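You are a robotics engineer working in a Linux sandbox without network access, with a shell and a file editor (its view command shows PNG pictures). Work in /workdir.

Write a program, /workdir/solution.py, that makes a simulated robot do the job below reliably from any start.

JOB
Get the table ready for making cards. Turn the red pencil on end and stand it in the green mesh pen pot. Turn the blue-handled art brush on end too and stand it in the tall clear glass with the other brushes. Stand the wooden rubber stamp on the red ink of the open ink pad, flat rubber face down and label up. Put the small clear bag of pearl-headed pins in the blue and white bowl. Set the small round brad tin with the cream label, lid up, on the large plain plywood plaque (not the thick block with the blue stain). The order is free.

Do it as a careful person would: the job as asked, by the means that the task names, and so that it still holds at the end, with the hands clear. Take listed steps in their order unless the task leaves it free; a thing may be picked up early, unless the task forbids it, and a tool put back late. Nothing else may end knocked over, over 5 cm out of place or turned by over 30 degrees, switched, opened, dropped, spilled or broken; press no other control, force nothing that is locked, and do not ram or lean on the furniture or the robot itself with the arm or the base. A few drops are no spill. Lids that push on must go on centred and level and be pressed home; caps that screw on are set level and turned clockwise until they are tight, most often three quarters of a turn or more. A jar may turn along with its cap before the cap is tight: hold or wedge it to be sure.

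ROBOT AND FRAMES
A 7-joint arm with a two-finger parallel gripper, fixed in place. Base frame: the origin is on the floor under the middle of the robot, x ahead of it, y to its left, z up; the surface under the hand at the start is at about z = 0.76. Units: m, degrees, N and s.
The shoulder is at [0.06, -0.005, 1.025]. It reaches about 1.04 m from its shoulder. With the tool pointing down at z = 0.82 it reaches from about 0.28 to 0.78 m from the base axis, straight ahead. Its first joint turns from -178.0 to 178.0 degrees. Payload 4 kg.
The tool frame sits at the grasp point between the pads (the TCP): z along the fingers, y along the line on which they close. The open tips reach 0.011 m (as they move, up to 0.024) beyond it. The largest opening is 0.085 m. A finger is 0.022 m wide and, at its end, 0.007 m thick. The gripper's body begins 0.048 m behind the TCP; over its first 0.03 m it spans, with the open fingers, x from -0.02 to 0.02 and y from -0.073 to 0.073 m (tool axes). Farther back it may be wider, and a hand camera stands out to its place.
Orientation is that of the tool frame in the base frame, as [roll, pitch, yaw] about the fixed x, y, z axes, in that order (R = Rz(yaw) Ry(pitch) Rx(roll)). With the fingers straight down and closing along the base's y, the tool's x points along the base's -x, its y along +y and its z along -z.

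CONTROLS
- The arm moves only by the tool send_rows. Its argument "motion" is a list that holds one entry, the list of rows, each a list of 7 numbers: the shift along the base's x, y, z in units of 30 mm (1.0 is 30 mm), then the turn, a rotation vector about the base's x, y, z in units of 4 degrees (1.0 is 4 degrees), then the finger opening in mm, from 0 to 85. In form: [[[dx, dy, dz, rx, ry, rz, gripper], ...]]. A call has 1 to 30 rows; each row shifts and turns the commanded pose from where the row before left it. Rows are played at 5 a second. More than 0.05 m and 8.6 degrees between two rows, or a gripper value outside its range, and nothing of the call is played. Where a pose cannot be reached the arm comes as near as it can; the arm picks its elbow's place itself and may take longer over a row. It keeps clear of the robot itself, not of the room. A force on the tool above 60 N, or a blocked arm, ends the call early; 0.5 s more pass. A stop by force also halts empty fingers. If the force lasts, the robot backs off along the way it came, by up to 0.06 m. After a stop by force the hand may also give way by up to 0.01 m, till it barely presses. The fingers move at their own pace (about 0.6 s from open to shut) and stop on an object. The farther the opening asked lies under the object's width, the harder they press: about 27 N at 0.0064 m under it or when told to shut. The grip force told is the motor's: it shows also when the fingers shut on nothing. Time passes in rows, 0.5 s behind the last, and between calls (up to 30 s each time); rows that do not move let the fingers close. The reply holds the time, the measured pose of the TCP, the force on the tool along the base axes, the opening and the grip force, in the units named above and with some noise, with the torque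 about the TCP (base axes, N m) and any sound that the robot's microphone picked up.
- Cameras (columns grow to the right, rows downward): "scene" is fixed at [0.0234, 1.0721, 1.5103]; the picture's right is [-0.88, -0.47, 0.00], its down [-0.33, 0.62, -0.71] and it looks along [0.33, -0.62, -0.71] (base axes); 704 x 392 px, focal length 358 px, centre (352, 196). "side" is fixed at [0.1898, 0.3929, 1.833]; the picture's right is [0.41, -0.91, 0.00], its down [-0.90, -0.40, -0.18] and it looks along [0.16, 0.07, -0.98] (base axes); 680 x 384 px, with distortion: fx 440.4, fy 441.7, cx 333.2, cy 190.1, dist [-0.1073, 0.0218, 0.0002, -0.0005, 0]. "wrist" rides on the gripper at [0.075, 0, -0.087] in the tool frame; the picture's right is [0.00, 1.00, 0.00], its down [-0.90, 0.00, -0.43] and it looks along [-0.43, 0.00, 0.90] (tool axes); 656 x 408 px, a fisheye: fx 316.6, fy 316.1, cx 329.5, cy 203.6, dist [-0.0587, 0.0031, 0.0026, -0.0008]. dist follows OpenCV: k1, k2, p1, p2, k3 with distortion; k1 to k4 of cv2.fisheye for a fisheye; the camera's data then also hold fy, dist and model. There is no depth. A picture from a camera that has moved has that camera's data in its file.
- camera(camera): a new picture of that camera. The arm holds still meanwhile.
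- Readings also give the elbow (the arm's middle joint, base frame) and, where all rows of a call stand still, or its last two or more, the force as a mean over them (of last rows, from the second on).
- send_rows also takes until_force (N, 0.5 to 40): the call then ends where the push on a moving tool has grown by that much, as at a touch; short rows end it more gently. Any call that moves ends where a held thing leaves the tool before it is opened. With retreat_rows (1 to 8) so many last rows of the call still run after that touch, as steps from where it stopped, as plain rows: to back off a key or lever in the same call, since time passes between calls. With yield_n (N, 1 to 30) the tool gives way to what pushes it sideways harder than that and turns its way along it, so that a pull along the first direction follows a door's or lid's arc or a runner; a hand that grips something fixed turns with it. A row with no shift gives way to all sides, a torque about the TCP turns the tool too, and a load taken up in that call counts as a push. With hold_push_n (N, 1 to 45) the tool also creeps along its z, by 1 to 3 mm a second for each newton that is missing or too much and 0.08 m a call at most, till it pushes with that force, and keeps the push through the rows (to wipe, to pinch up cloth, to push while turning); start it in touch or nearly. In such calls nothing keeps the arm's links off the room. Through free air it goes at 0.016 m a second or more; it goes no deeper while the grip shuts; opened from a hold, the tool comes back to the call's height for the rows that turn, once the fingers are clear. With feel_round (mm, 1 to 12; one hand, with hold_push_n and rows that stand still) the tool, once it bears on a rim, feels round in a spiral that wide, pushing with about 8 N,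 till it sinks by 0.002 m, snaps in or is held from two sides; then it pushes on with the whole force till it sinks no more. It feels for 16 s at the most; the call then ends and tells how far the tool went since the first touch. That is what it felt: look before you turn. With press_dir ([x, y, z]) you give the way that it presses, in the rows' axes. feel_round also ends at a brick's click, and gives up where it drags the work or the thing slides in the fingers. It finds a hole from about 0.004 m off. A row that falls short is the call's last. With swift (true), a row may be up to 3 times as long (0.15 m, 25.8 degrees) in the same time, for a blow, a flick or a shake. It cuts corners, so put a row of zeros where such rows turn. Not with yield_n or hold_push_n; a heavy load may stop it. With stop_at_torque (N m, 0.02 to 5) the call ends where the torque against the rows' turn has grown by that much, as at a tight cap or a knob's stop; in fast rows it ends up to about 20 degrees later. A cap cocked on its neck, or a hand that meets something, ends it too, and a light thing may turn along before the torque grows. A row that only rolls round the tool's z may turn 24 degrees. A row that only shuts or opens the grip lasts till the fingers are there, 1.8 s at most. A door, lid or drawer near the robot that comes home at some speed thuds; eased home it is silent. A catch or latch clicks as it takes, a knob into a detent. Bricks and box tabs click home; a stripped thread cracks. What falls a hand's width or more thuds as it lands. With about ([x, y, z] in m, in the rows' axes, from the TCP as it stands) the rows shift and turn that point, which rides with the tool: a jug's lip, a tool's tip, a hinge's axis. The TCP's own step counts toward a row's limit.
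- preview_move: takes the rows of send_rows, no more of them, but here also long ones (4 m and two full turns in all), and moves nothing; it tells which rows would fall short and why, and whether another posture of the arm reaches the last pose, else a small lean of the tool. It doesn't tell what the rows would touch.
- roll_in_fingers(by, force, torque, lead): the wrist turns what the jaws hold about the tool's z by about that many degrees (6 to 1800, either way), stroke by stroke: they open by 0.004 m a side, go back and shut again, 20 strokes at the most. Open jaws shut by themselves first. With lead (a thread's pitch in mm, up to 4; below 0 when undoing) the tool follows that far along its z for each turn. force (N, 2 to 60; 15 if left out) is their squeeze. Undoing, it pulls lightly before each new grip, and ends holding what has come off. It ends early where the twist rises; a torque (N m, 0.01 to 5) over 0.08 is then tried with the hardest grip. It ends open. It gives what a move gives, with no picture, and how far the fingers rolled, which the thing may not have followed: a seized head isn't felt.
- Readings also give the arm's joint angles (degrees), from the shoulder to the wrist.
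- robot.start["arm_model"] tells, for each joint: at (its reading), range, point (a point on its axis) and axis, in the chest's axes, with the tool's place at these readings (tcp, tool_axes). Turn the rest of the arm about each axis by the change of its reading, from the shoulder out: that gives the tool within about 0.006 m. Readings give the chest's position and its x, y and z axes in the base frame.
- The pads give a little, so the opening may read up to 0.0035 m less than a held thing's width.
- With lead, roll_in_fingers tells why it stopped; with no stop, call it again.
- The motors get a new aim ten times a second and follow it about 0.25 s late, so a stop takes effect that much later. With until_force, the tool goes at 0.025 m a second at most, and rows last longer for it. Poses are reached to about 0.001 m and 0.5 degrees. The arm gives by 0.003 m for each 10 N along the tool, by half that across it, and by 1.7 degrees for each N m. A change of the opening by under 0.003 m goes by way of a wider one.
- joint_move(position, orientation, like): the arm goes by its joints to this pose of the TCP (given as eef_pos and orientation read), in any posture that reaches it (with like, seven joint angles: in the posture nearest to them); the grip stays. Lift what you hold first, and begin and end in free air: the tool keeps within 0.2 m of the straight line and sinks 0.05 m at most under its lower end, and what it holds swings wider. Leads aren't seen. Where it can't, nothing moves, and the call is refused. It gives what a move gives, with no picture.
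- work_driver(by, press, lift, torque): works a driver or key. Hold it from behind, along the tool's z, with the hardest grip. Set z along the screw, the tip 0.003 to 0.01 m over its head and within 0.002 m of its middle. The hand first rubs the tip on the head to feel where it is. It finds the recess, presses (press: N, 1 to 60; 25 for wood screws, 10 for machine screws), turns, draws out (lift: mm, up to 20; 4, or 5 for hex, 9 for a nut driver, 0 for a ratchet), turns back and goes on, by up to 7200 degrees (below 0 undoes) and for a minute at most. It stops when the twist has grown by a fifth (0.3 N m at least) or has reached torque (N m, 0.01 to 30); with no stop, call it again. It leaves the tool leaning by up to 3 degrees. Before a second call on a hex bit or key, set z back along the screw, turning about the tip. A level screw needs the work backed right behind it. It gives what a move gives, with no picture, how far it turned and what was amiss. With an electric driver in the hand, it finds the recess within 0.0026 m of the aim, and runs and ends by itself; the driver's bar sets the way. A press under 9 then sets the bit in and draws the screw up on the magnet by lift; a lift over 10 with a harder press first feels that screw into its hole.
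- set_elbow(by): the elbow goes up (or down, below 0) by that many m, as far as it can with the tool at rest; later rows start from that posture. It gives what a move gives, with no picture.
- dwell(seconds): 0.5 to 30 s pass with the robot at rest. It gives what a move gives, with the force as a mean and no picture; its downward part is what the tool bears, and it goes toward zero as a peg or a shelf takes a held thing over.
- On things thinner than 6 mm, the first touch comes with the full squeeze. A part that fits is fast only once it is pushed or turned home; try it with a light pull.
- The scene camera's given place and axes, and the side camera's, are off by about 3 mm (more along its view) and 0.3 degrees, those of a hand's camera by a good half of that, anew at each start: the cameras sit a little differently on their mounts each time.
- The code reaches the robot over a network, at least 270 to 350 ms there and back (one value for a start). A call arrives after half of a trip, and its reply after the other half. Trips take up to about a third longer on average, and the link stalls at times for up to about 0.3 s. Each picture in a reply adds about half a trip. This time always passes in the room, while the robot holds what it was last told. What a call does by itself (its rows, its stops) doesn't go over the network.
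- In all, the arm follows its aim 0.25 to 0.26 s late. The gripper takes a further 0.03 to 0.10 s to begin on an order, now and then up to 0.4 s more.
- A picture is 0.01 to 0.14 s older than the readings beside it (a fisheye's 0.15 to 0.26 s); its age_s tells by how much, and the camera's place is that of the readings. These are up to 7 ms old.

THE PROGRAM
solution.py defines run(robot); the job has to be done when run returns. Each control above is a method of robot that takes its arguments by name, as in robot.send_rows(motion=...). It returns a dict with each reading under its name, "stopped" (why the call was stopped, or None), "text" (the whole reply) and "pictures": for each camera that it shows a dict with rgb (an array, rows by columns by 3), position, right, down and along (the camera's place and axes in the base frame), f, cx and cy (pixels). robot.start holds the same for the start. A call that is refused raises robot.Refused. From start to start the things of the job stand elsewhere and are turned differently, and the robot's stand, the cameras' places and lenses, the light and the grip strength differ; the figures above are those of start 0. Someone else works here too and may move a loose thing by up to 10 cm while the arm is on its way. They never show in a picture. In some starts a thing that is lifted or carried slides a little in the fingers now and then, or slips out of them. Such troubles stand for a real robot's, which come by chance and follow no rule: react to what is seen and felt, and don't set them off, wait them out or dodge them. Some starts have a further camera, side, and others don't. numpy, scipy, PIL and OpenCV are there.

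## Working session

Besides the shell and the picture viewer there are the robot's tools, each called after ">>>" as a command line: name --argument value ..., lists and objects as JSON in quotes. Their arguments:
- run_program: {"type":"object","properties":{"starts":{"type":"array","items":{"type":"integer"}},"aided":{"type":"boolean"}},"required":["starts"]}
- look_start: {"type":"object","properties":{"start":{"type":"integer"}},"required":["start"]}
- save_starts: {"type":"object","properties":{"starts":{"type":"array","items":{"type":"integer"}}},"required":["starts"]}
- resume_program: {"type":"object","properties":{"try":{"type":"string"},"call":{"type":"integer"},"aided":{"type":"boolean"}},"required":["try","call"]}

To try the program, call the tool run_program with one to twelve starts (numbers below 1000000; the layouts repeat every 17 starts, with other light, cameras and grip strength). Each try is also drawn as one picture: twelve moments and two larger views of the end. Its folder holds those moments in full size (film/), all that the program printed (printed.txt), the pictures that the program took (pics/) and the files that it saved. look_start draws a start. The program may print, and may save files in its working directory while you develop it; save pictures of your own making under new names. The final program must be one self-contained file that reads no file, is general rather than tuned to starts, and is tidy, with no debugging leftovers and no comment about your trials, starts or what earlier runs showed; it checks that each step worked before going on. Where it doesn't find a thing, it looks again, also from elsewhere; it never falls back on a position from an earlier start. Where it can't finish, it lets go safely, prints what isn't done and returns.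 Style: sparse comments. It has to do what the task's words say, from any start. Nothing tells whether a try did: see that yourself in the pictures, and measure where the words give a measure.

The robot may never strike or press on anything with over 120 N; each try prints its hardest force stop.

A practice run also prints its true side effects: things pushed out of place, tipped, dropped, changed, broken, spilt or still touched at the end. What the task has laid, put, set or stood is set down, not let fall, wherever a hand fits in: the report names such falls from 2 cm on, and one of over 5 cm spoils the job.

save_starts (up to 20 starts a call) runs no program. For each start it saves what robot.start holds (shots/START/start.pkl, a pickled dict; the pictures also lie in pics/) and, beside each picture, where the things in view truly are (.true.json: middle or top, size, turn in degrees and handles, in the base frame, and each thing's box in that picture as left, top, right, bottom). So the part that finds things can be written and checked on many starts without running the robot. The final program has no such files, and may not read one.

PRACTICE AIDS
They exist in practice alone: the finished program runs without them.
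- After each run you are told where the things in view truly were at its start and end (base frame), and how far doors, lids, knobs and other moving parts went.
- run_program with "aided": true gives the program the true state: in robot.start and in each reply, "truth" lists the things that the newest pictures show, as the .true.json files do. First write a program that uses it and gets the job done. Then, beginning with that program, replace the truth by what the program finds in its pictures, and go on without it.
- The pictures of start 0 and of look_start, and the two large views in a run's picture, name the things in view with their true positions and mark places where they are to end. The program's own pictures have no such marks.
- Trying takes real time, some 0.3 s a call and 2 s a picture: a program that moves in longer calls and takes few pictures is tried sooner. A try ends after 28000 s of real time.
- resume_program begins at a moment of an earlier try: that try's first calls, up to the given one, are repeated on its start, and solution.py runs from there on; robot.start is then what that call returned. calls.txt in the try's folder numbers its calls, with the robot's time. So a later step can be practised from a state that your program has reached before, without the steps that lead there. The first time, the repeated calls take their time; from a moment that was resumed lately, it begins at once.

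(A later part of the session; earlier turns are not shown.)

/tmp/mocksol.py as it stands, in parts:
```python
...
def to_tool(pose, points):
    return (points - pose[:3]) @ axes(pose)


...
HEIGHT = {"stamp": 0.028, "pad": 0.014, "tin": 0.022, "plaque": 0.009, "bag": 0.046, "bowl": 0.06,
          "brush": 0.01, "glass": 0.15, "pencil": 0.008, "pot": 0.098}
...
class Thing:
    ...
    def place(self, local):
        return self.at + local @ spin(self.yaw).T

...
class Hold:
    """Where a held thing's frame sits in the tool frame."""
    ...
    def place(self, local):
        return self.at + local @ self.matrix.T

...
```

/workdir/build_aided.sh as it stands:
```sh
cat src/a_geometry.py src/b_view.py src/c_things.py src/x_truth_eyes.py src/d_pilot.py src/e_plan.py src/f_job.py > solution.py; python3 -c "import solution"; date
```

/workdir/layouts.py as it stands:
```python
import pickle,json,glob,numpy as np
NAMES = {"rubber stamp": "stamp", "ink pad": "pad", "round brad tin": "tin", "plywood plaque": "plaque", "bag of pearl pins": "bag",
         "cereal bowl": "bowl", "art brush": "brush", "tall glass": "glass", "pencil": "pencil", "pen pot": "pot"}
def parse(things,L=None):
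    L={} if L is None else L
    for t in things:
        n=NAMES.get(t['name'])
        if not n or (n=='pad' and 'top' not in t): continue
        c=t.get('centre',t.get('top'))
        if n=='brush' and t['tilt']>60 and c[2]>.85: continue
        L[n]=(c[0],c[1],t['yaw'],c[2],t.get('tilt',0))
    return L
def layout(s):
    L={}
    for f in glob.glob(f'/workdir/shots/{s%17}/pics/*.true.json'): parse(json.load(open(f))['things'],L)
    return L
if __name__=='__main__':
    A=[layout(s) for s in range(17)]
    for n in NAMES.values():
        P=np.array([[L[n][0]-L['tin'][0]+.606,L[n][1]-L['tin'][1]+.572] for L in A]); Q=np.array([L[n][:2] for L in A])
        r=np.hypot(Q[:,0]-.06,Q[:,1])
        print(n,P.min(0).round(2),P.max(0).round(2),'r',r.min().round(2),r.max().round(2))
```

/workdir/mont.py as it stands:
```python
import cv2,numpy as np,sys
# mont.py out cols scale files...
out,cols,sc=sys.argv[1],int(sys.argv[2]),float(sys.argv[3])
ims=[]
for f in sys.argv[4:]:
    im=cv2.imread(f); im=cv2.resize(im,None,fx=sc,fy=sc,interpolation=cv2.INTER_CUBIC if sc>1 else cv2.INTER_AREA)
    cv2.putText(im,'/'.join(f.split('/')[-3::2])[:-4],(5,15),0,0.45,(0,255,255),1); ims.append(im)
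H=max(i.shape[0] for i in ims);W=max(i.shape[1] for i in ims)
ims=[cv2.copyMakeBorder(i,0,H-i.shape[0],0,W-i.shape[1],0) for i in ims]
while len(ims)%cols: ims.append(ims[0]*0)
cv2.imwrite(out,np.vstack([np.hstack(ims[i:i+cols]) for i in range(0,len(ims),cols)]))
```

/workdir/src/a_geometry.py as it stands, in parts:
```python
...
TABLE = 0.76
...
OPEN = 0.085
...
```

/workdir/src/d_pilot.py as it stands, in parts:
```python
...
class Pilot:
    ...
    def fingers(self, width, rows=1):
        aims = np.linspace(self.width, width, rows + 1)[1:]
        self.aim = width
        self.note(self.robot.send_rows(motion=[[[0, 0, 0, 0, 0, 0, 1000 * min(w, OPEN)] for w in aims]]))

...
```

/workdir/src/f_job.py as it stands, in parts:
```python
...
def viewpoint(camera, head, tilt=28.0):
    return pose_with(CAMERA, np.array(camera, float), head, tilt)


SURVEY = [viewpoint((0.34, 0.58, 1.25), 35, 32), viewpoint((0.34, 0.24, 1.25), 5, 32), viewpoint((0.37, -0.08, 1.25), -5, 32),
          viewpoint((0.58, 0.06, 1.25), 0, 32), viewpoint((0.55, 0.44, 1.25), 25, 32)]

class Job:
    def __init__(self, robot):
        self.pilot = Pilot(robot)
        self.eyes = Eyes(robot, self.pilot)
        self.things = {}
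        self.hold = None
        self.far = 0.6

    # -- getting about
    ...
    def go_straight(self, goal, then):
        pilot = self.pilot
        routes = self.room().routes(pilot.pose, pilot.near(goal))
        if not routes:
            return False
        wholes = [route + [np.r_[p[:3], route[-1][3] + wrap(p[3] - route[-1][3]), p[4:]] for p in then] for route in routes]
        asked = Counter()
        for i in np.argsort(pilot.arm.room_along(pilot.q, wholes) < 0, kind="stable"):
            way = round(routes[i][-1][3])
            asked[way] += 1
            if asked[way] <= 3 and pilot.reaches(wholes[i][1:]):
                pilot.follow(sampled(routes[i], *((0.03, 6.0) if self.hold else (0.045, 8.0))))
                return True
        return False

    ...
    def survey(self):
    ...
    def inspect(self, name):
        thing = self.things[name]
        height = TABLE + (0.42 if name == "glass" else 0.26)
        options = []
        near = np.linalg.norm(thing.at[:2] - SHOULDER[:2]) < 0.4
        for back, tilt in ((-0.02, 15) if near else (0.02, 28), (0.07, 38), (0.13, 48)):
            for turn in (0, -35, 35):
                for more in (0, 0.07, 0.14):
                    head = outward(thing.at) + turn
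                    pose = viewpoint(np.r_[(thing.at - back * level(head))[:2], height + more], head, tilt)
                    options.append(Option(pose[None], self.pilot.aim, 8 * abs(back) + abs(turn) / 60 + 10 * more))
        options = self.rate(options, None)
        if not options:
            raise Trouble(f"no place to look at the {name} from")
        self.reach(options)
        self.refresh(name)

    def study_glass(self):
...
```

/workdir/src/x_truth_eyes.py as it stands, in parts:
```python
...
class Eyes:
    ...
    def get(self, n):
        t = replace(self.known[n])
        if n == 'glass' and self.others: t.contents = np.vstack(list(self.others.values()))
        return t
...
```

View /workdir/v/a.png

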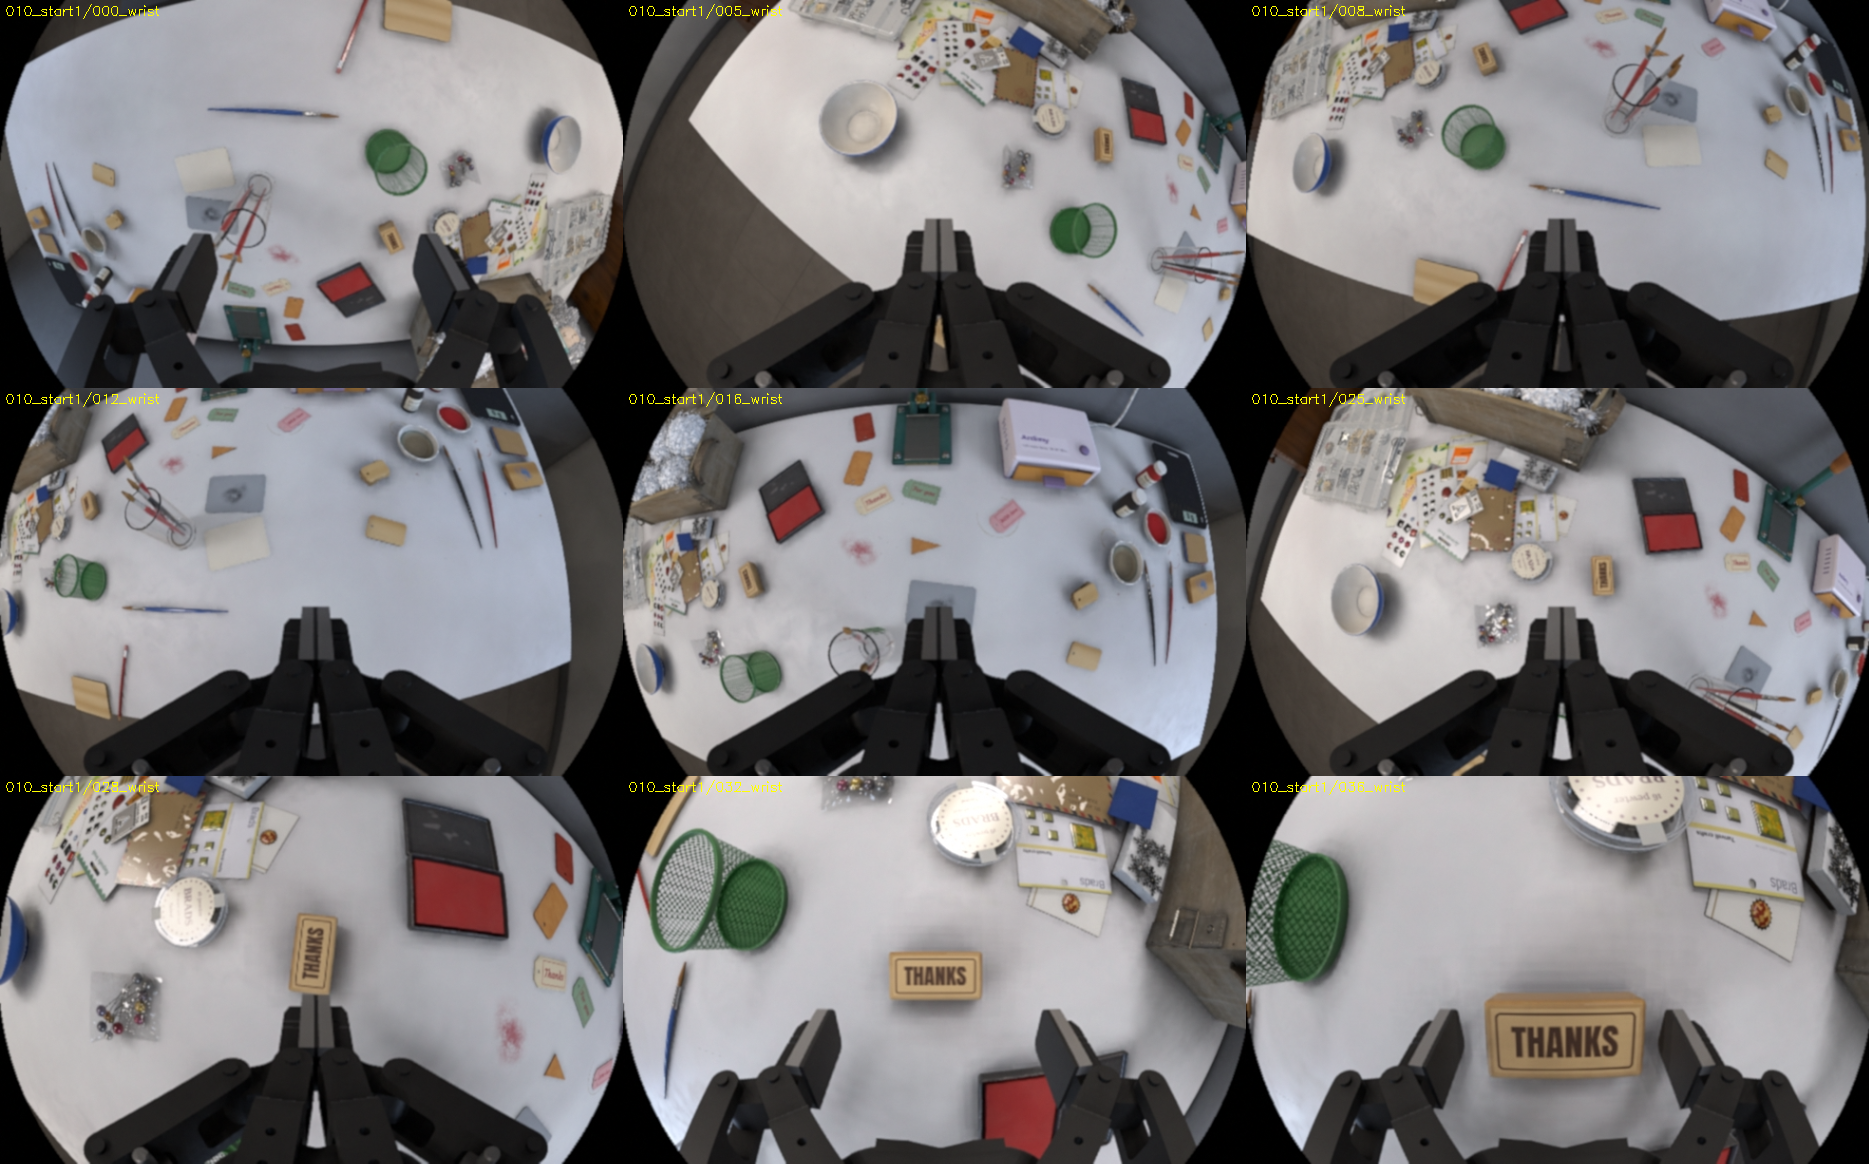

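```bash
cd /workdir && cat > data.py <<'E'
import json,glob,numpy as np,cv2,os
from layouts import NAMES,parse
def load(run):
    V=json.load(open(f'{run}/views.json')); out=[]
    files=sorted(glob.glob(f'{run}/pics/*_wrist.png'))[1:]
    assert len(files)==len(V),(run,len(files),len(V))
    for v,f in zip(V,files):
        v['file']=f; v['L']=parse(v['truth']); out.append(v)
    return out
def picture(v):
    return dict(v['pic'],rgb=cv2.imread(v['file'])[...,::-1].copy())
E
python3 - <<'E'
import sys; sys.path.insert(0,'/tmp')
from mocksol import *
from data import *
np.set_printoptions(suppress=True,precision=1,linewidth=200)
for run in sorted(glob.glob('runs/010*')):
    V=load(run); o=[]
    for i,v in enumerate(V):
        h=v['hold']
        if not h: continue
        H=Hold(h['name'],np.array(h['at']),np.array(h['matrix']),0)
        ds=[to_tool(np.array(v['pose']),np.array(t['centre']))-H.place(np.array([0,0,HEIGHT[H.name]/2])) for t in v['truth'] if NAMES.get(t['name'])==H.name]
        if ds: d=min(ds,key=np.linalg.norm); o.append(f"{H.name[:2]}{np.linalg.norm(d)*1000:.1f}")
    print(run,' '.join(o))
E
python3 - <<'E'
import sys; sys.path.insert(0,'/workdir')
from data import *
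import subprocess
V=load('/workdir/runs/010_start1')
subprocess.run(['python3','/workdir/mont.py','/workdir/v/a.png','3','0.95']+[V[i]['file'] for i in (9,10,11,16,17,18,25,27,28,29,31,41)])
subprocess.run(['python3','/workdir/mont.py','/workdir/v/b.png','3','0.95']+[V[i]['file'] for i in (39,40,42,43,45,46,48,50,51,52,54,55)])
E
```

```text
runs/010_start1 st0.2 st0.2 st0.6 ti2.3 ti1.8 ti1.3 ba1.1 ba1.1 ba0.5 br1.1 br0.4 br0.5 br0.5 br0.4 br0.4 br0.3 pe1.0 pe0.5 pe0.9 pe0.7 pe1.1
runs/010_start20 st1.0 st1.3 st0.4 ti1.2 ti2.2 ti1.1 ba0.4 ba1.2 ba0.3 br1.1 br0.7 br0.5 br0.9 pe0.2 pe0.9 pe0.9 pe0.6 pe0.9
runs/010_start38 st0.6 st1.0 st0.6 ti1.7 ti1.4 ti0.8 ba0.5 ba0.6 ba0.6 br1.1 br0.7 br1.8 br0.8 br1.2 br0.5 br1.0 pe0.7 pe1.0 pe0.8 pe0.6 pe0.5
runs/010_start56 st0.6 st0.8 st0.7 ti2.3 ti2.4 ti1.1 ba1.2 ba0.7 ba0.6 br0.6 br0.2 br0.5 br0.6 br0.9 br1.1 br0.7 pe1.2 pe1.3 pe1.3 pe0.5 pe0.5
```

View /workdir/v/a.png

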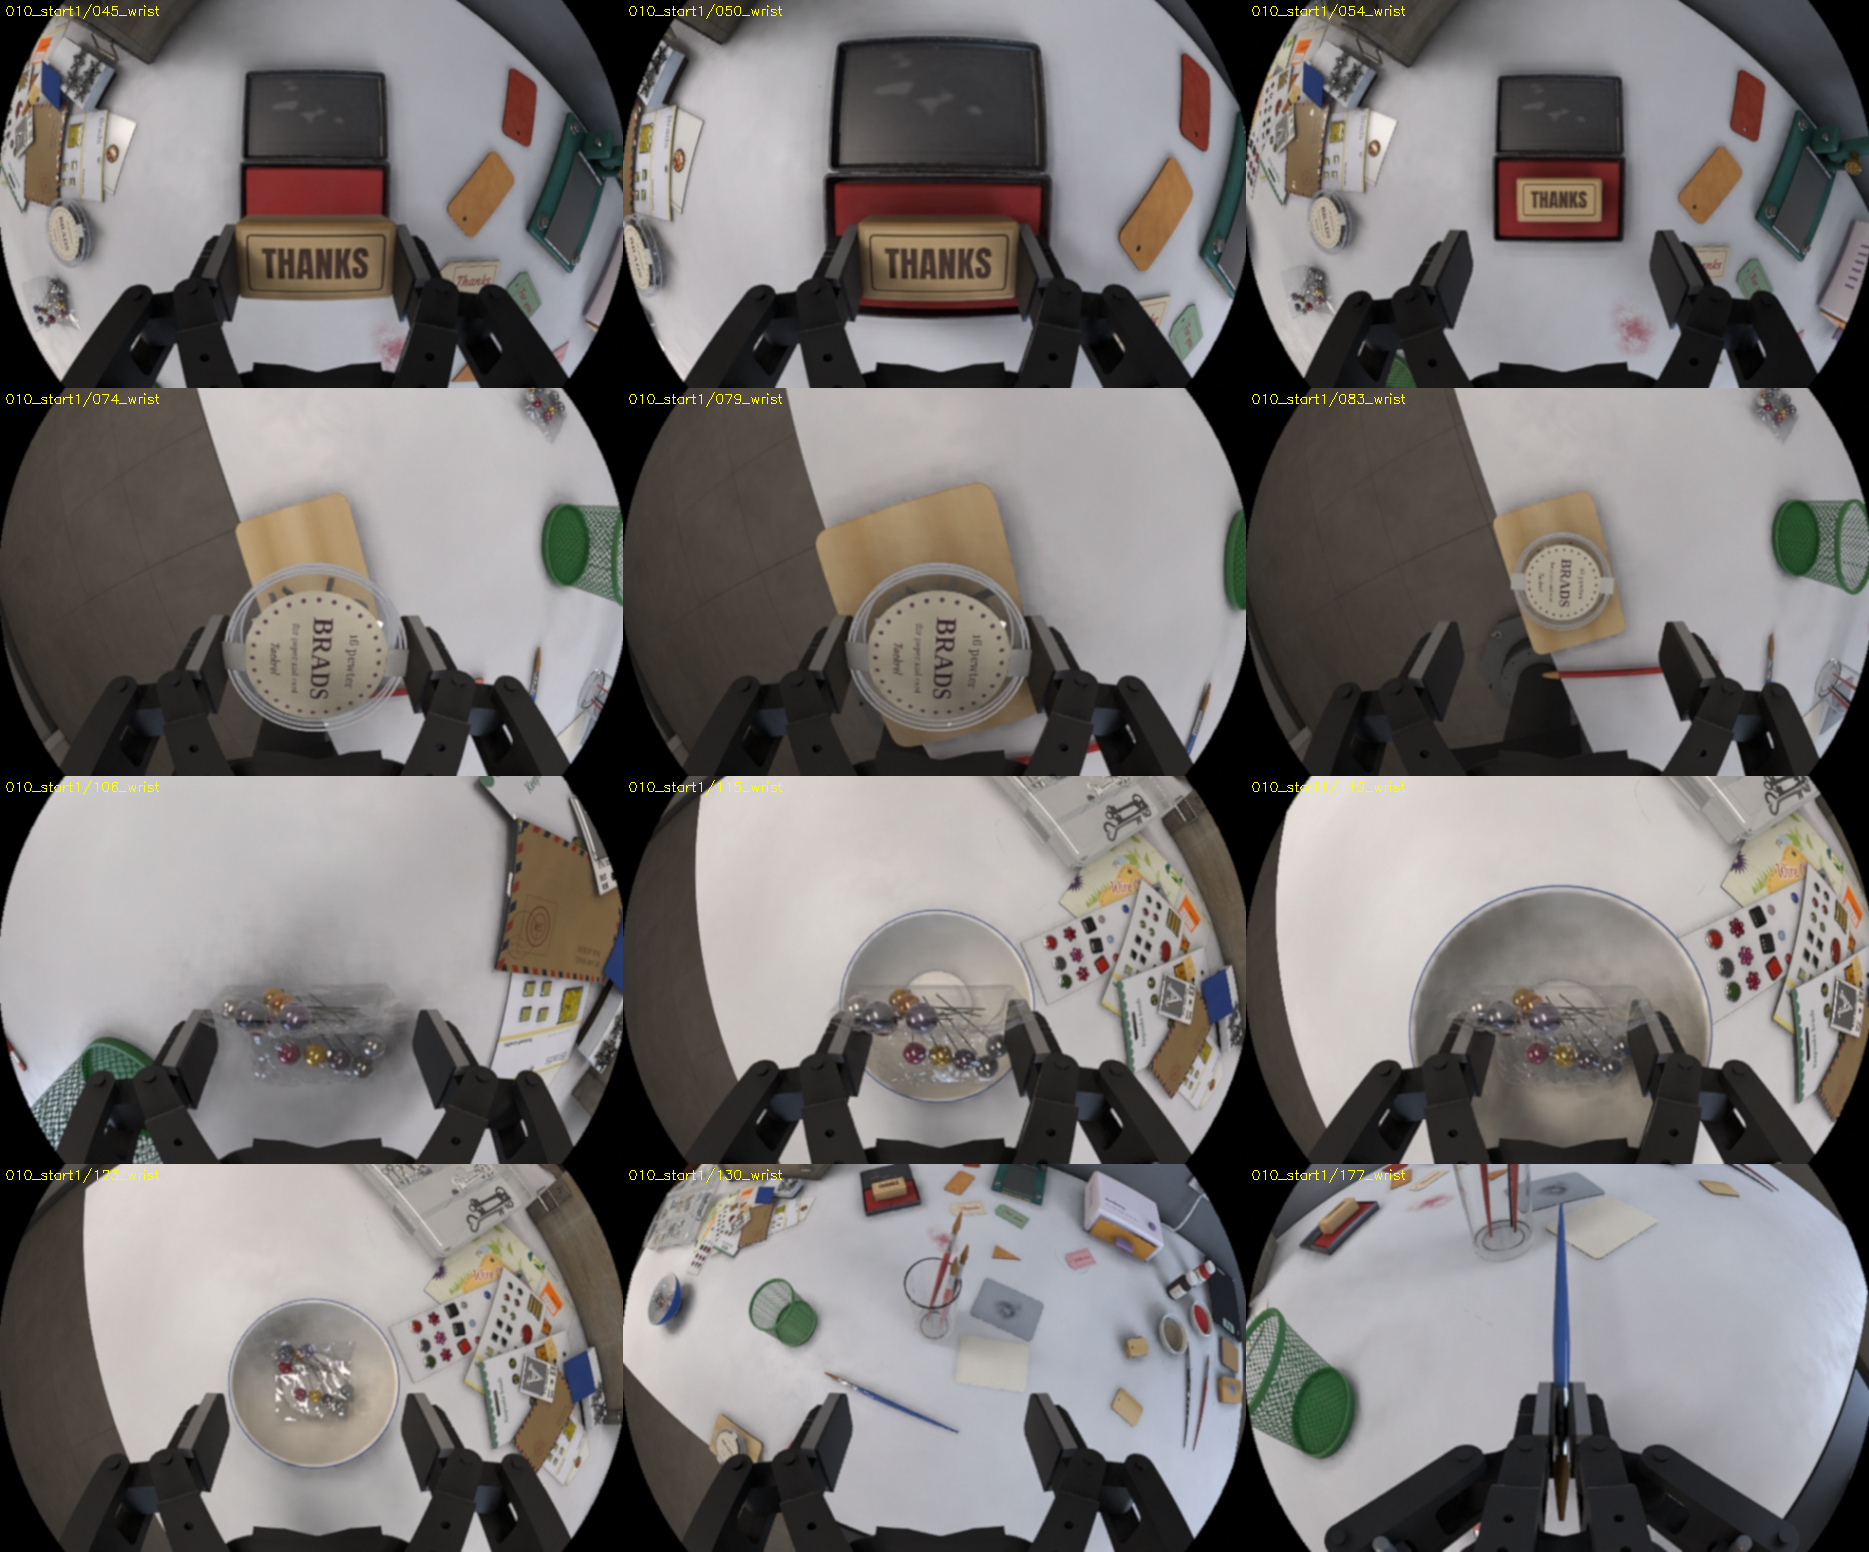

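View /workdir/v/b.png

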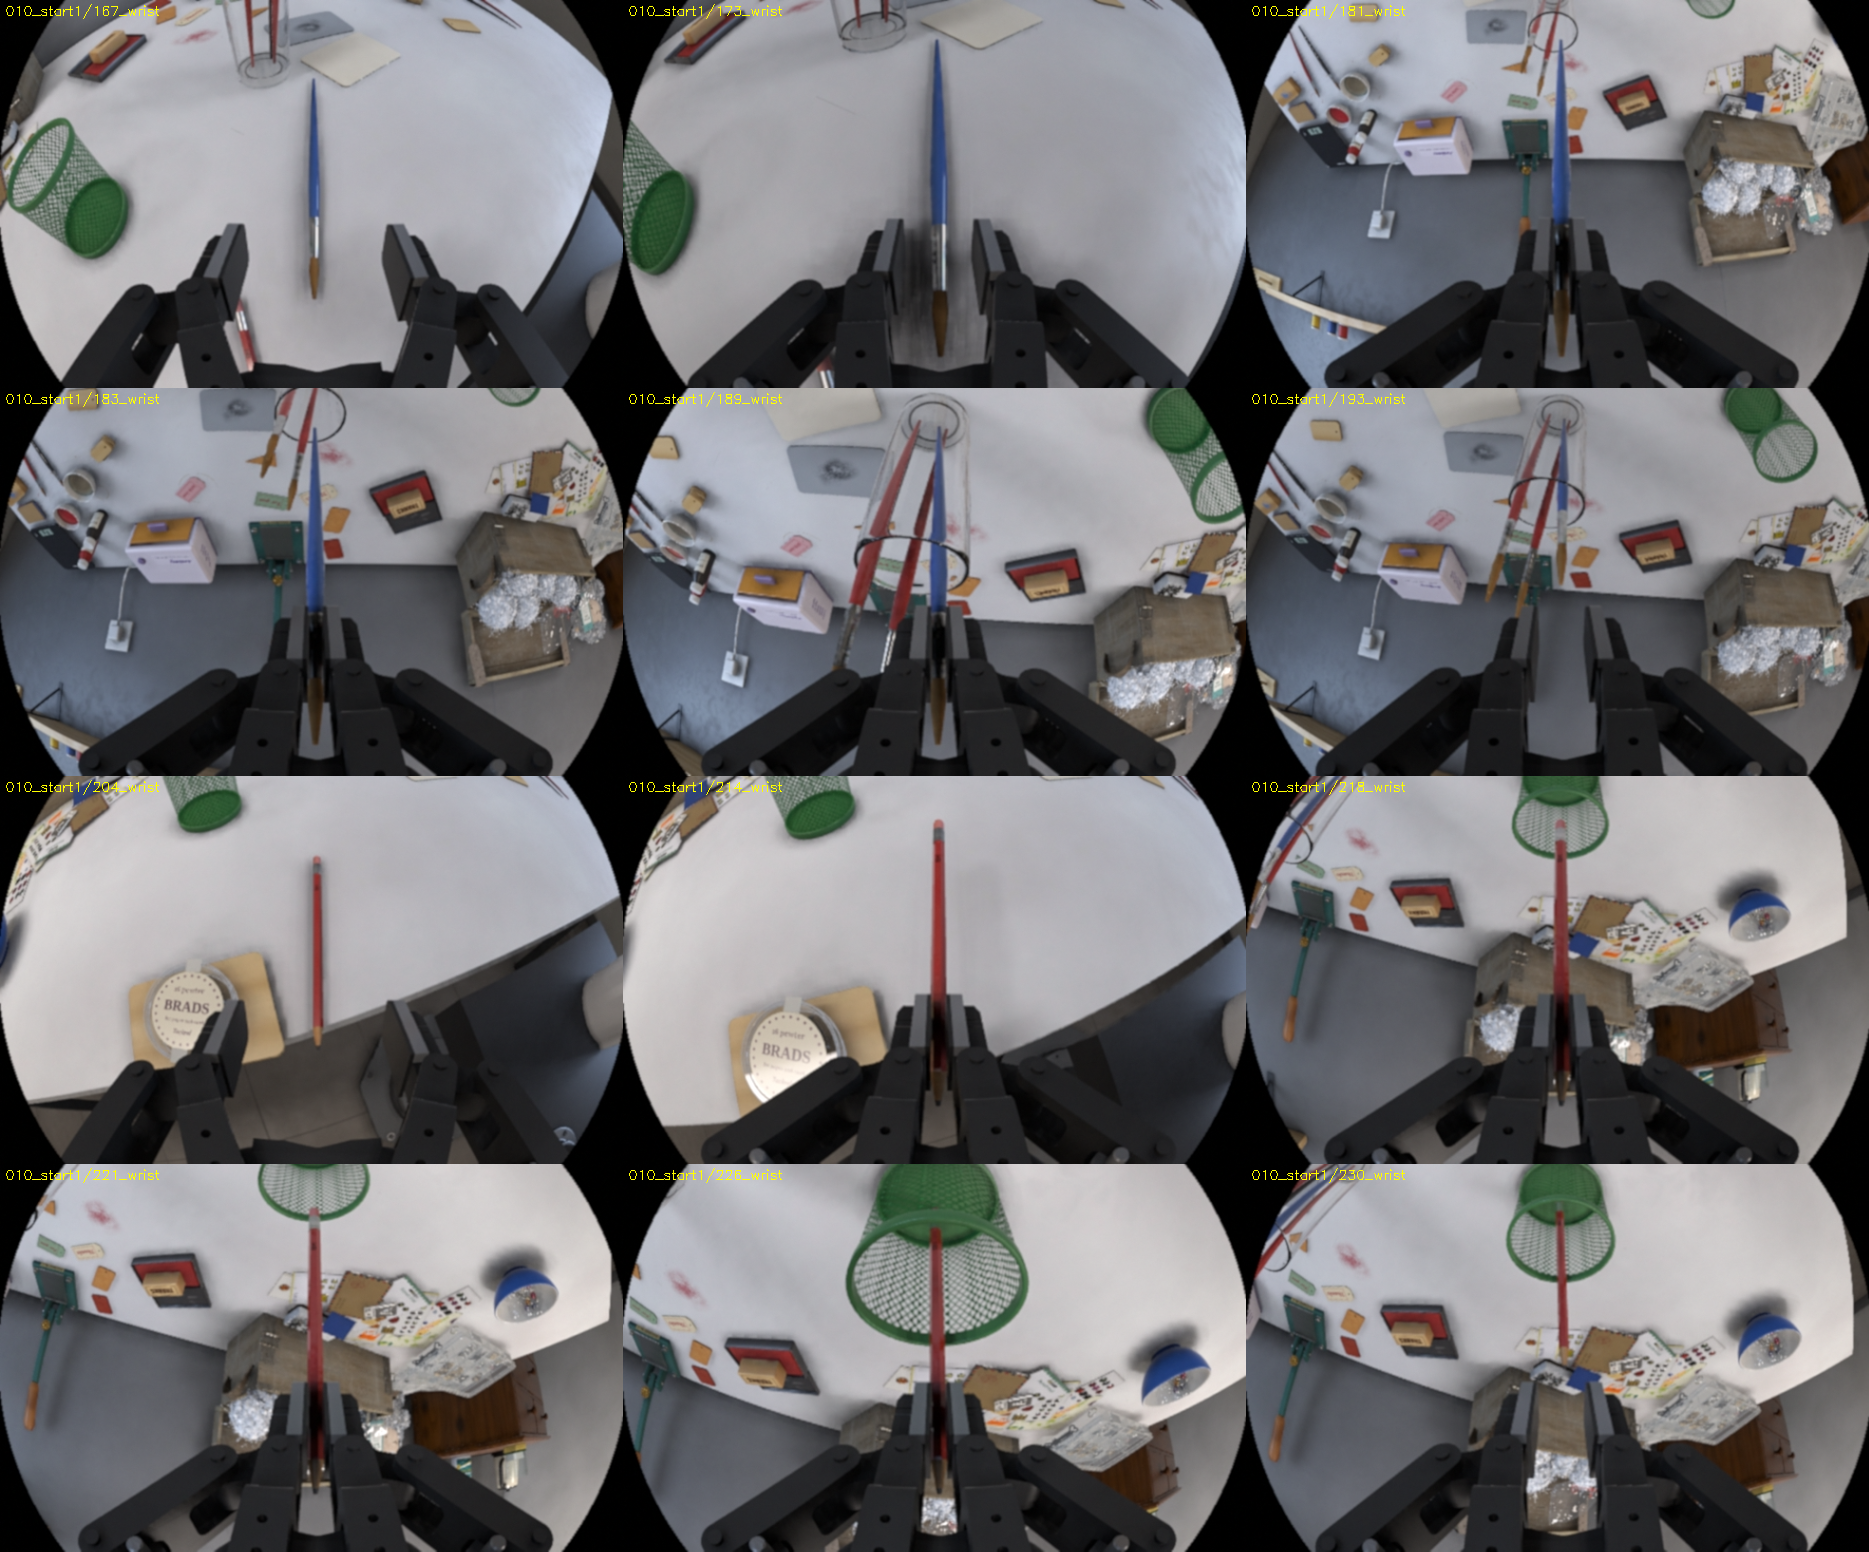

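```bash
cd /workdir && export OMP_NUM_THREADS=1 OPENBLAS_NUM_THREADS=1 && python3 - <<'E'
s=open('src/f_job.py').read()
a=s.index("SURVEY = "); b=s.index("class Job")
s=s[:a]+'''SURVEY = [viewpoint((x, y, 1.22), head) for x, y, head in (
    (0.33, 0.62, 90), (0.38, 0.34, 90), (0.4, 0.06, 90), (0.42, -0.2, 70), (0.62, 0.0, 20), (0.56, 0.36, 40))]


'''+s[b:]
s=s.replace("        pilot = self.pilot\n        pilot.fingers(0.0)\n        views = []","        self.pilot.aim = OPEN\n        views = []")
s=s.replace("        thing = self.things[name]\n        height = TABLE + (0.42","        thing = self.things[name]\n        self.pilot.aim = self.pilot.aim if self.hold else OPEN\n        height = TABLE + (0.42")
open('src/f_job.py','w').write(s)
E
cat > src/x_probe.py <<'E'
def run(robot):
    job = Job(robot)
    job.eyes.job = job
    job.survey()
    for n in ('bowl', 'plaque', 'bag', 'tin', 'pad', 'stamp', 'pot', 'pencil', 'brush'):
        try: job.inspect(n)
        except Trouble as t: print(n, t)
    job.study_glass()
E
cat src/a_geometry.py src/b_view.py src/c_things.py src/x_truth_eyes.py src/d_pilot.py src/e_plan.py src/f_job.py src/x_probe.py > solution.py; python3 mock.py 3 5
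```

```text
3 t=231 calls=100 prev=33 pics=53 jumps=1 cpu=13 ['brush'] ['st0.55', 'ti0.0', 'ba1.97', 'br1.18', 'pe0.08'] []
4 t=221 calls=96 prev=27 pics=53 jumps=-1 cpu=15 ['brush'] ['st2.87', 'ti0.0', 'ba2.41', 'br1.0', 'pe1.75'] []
```

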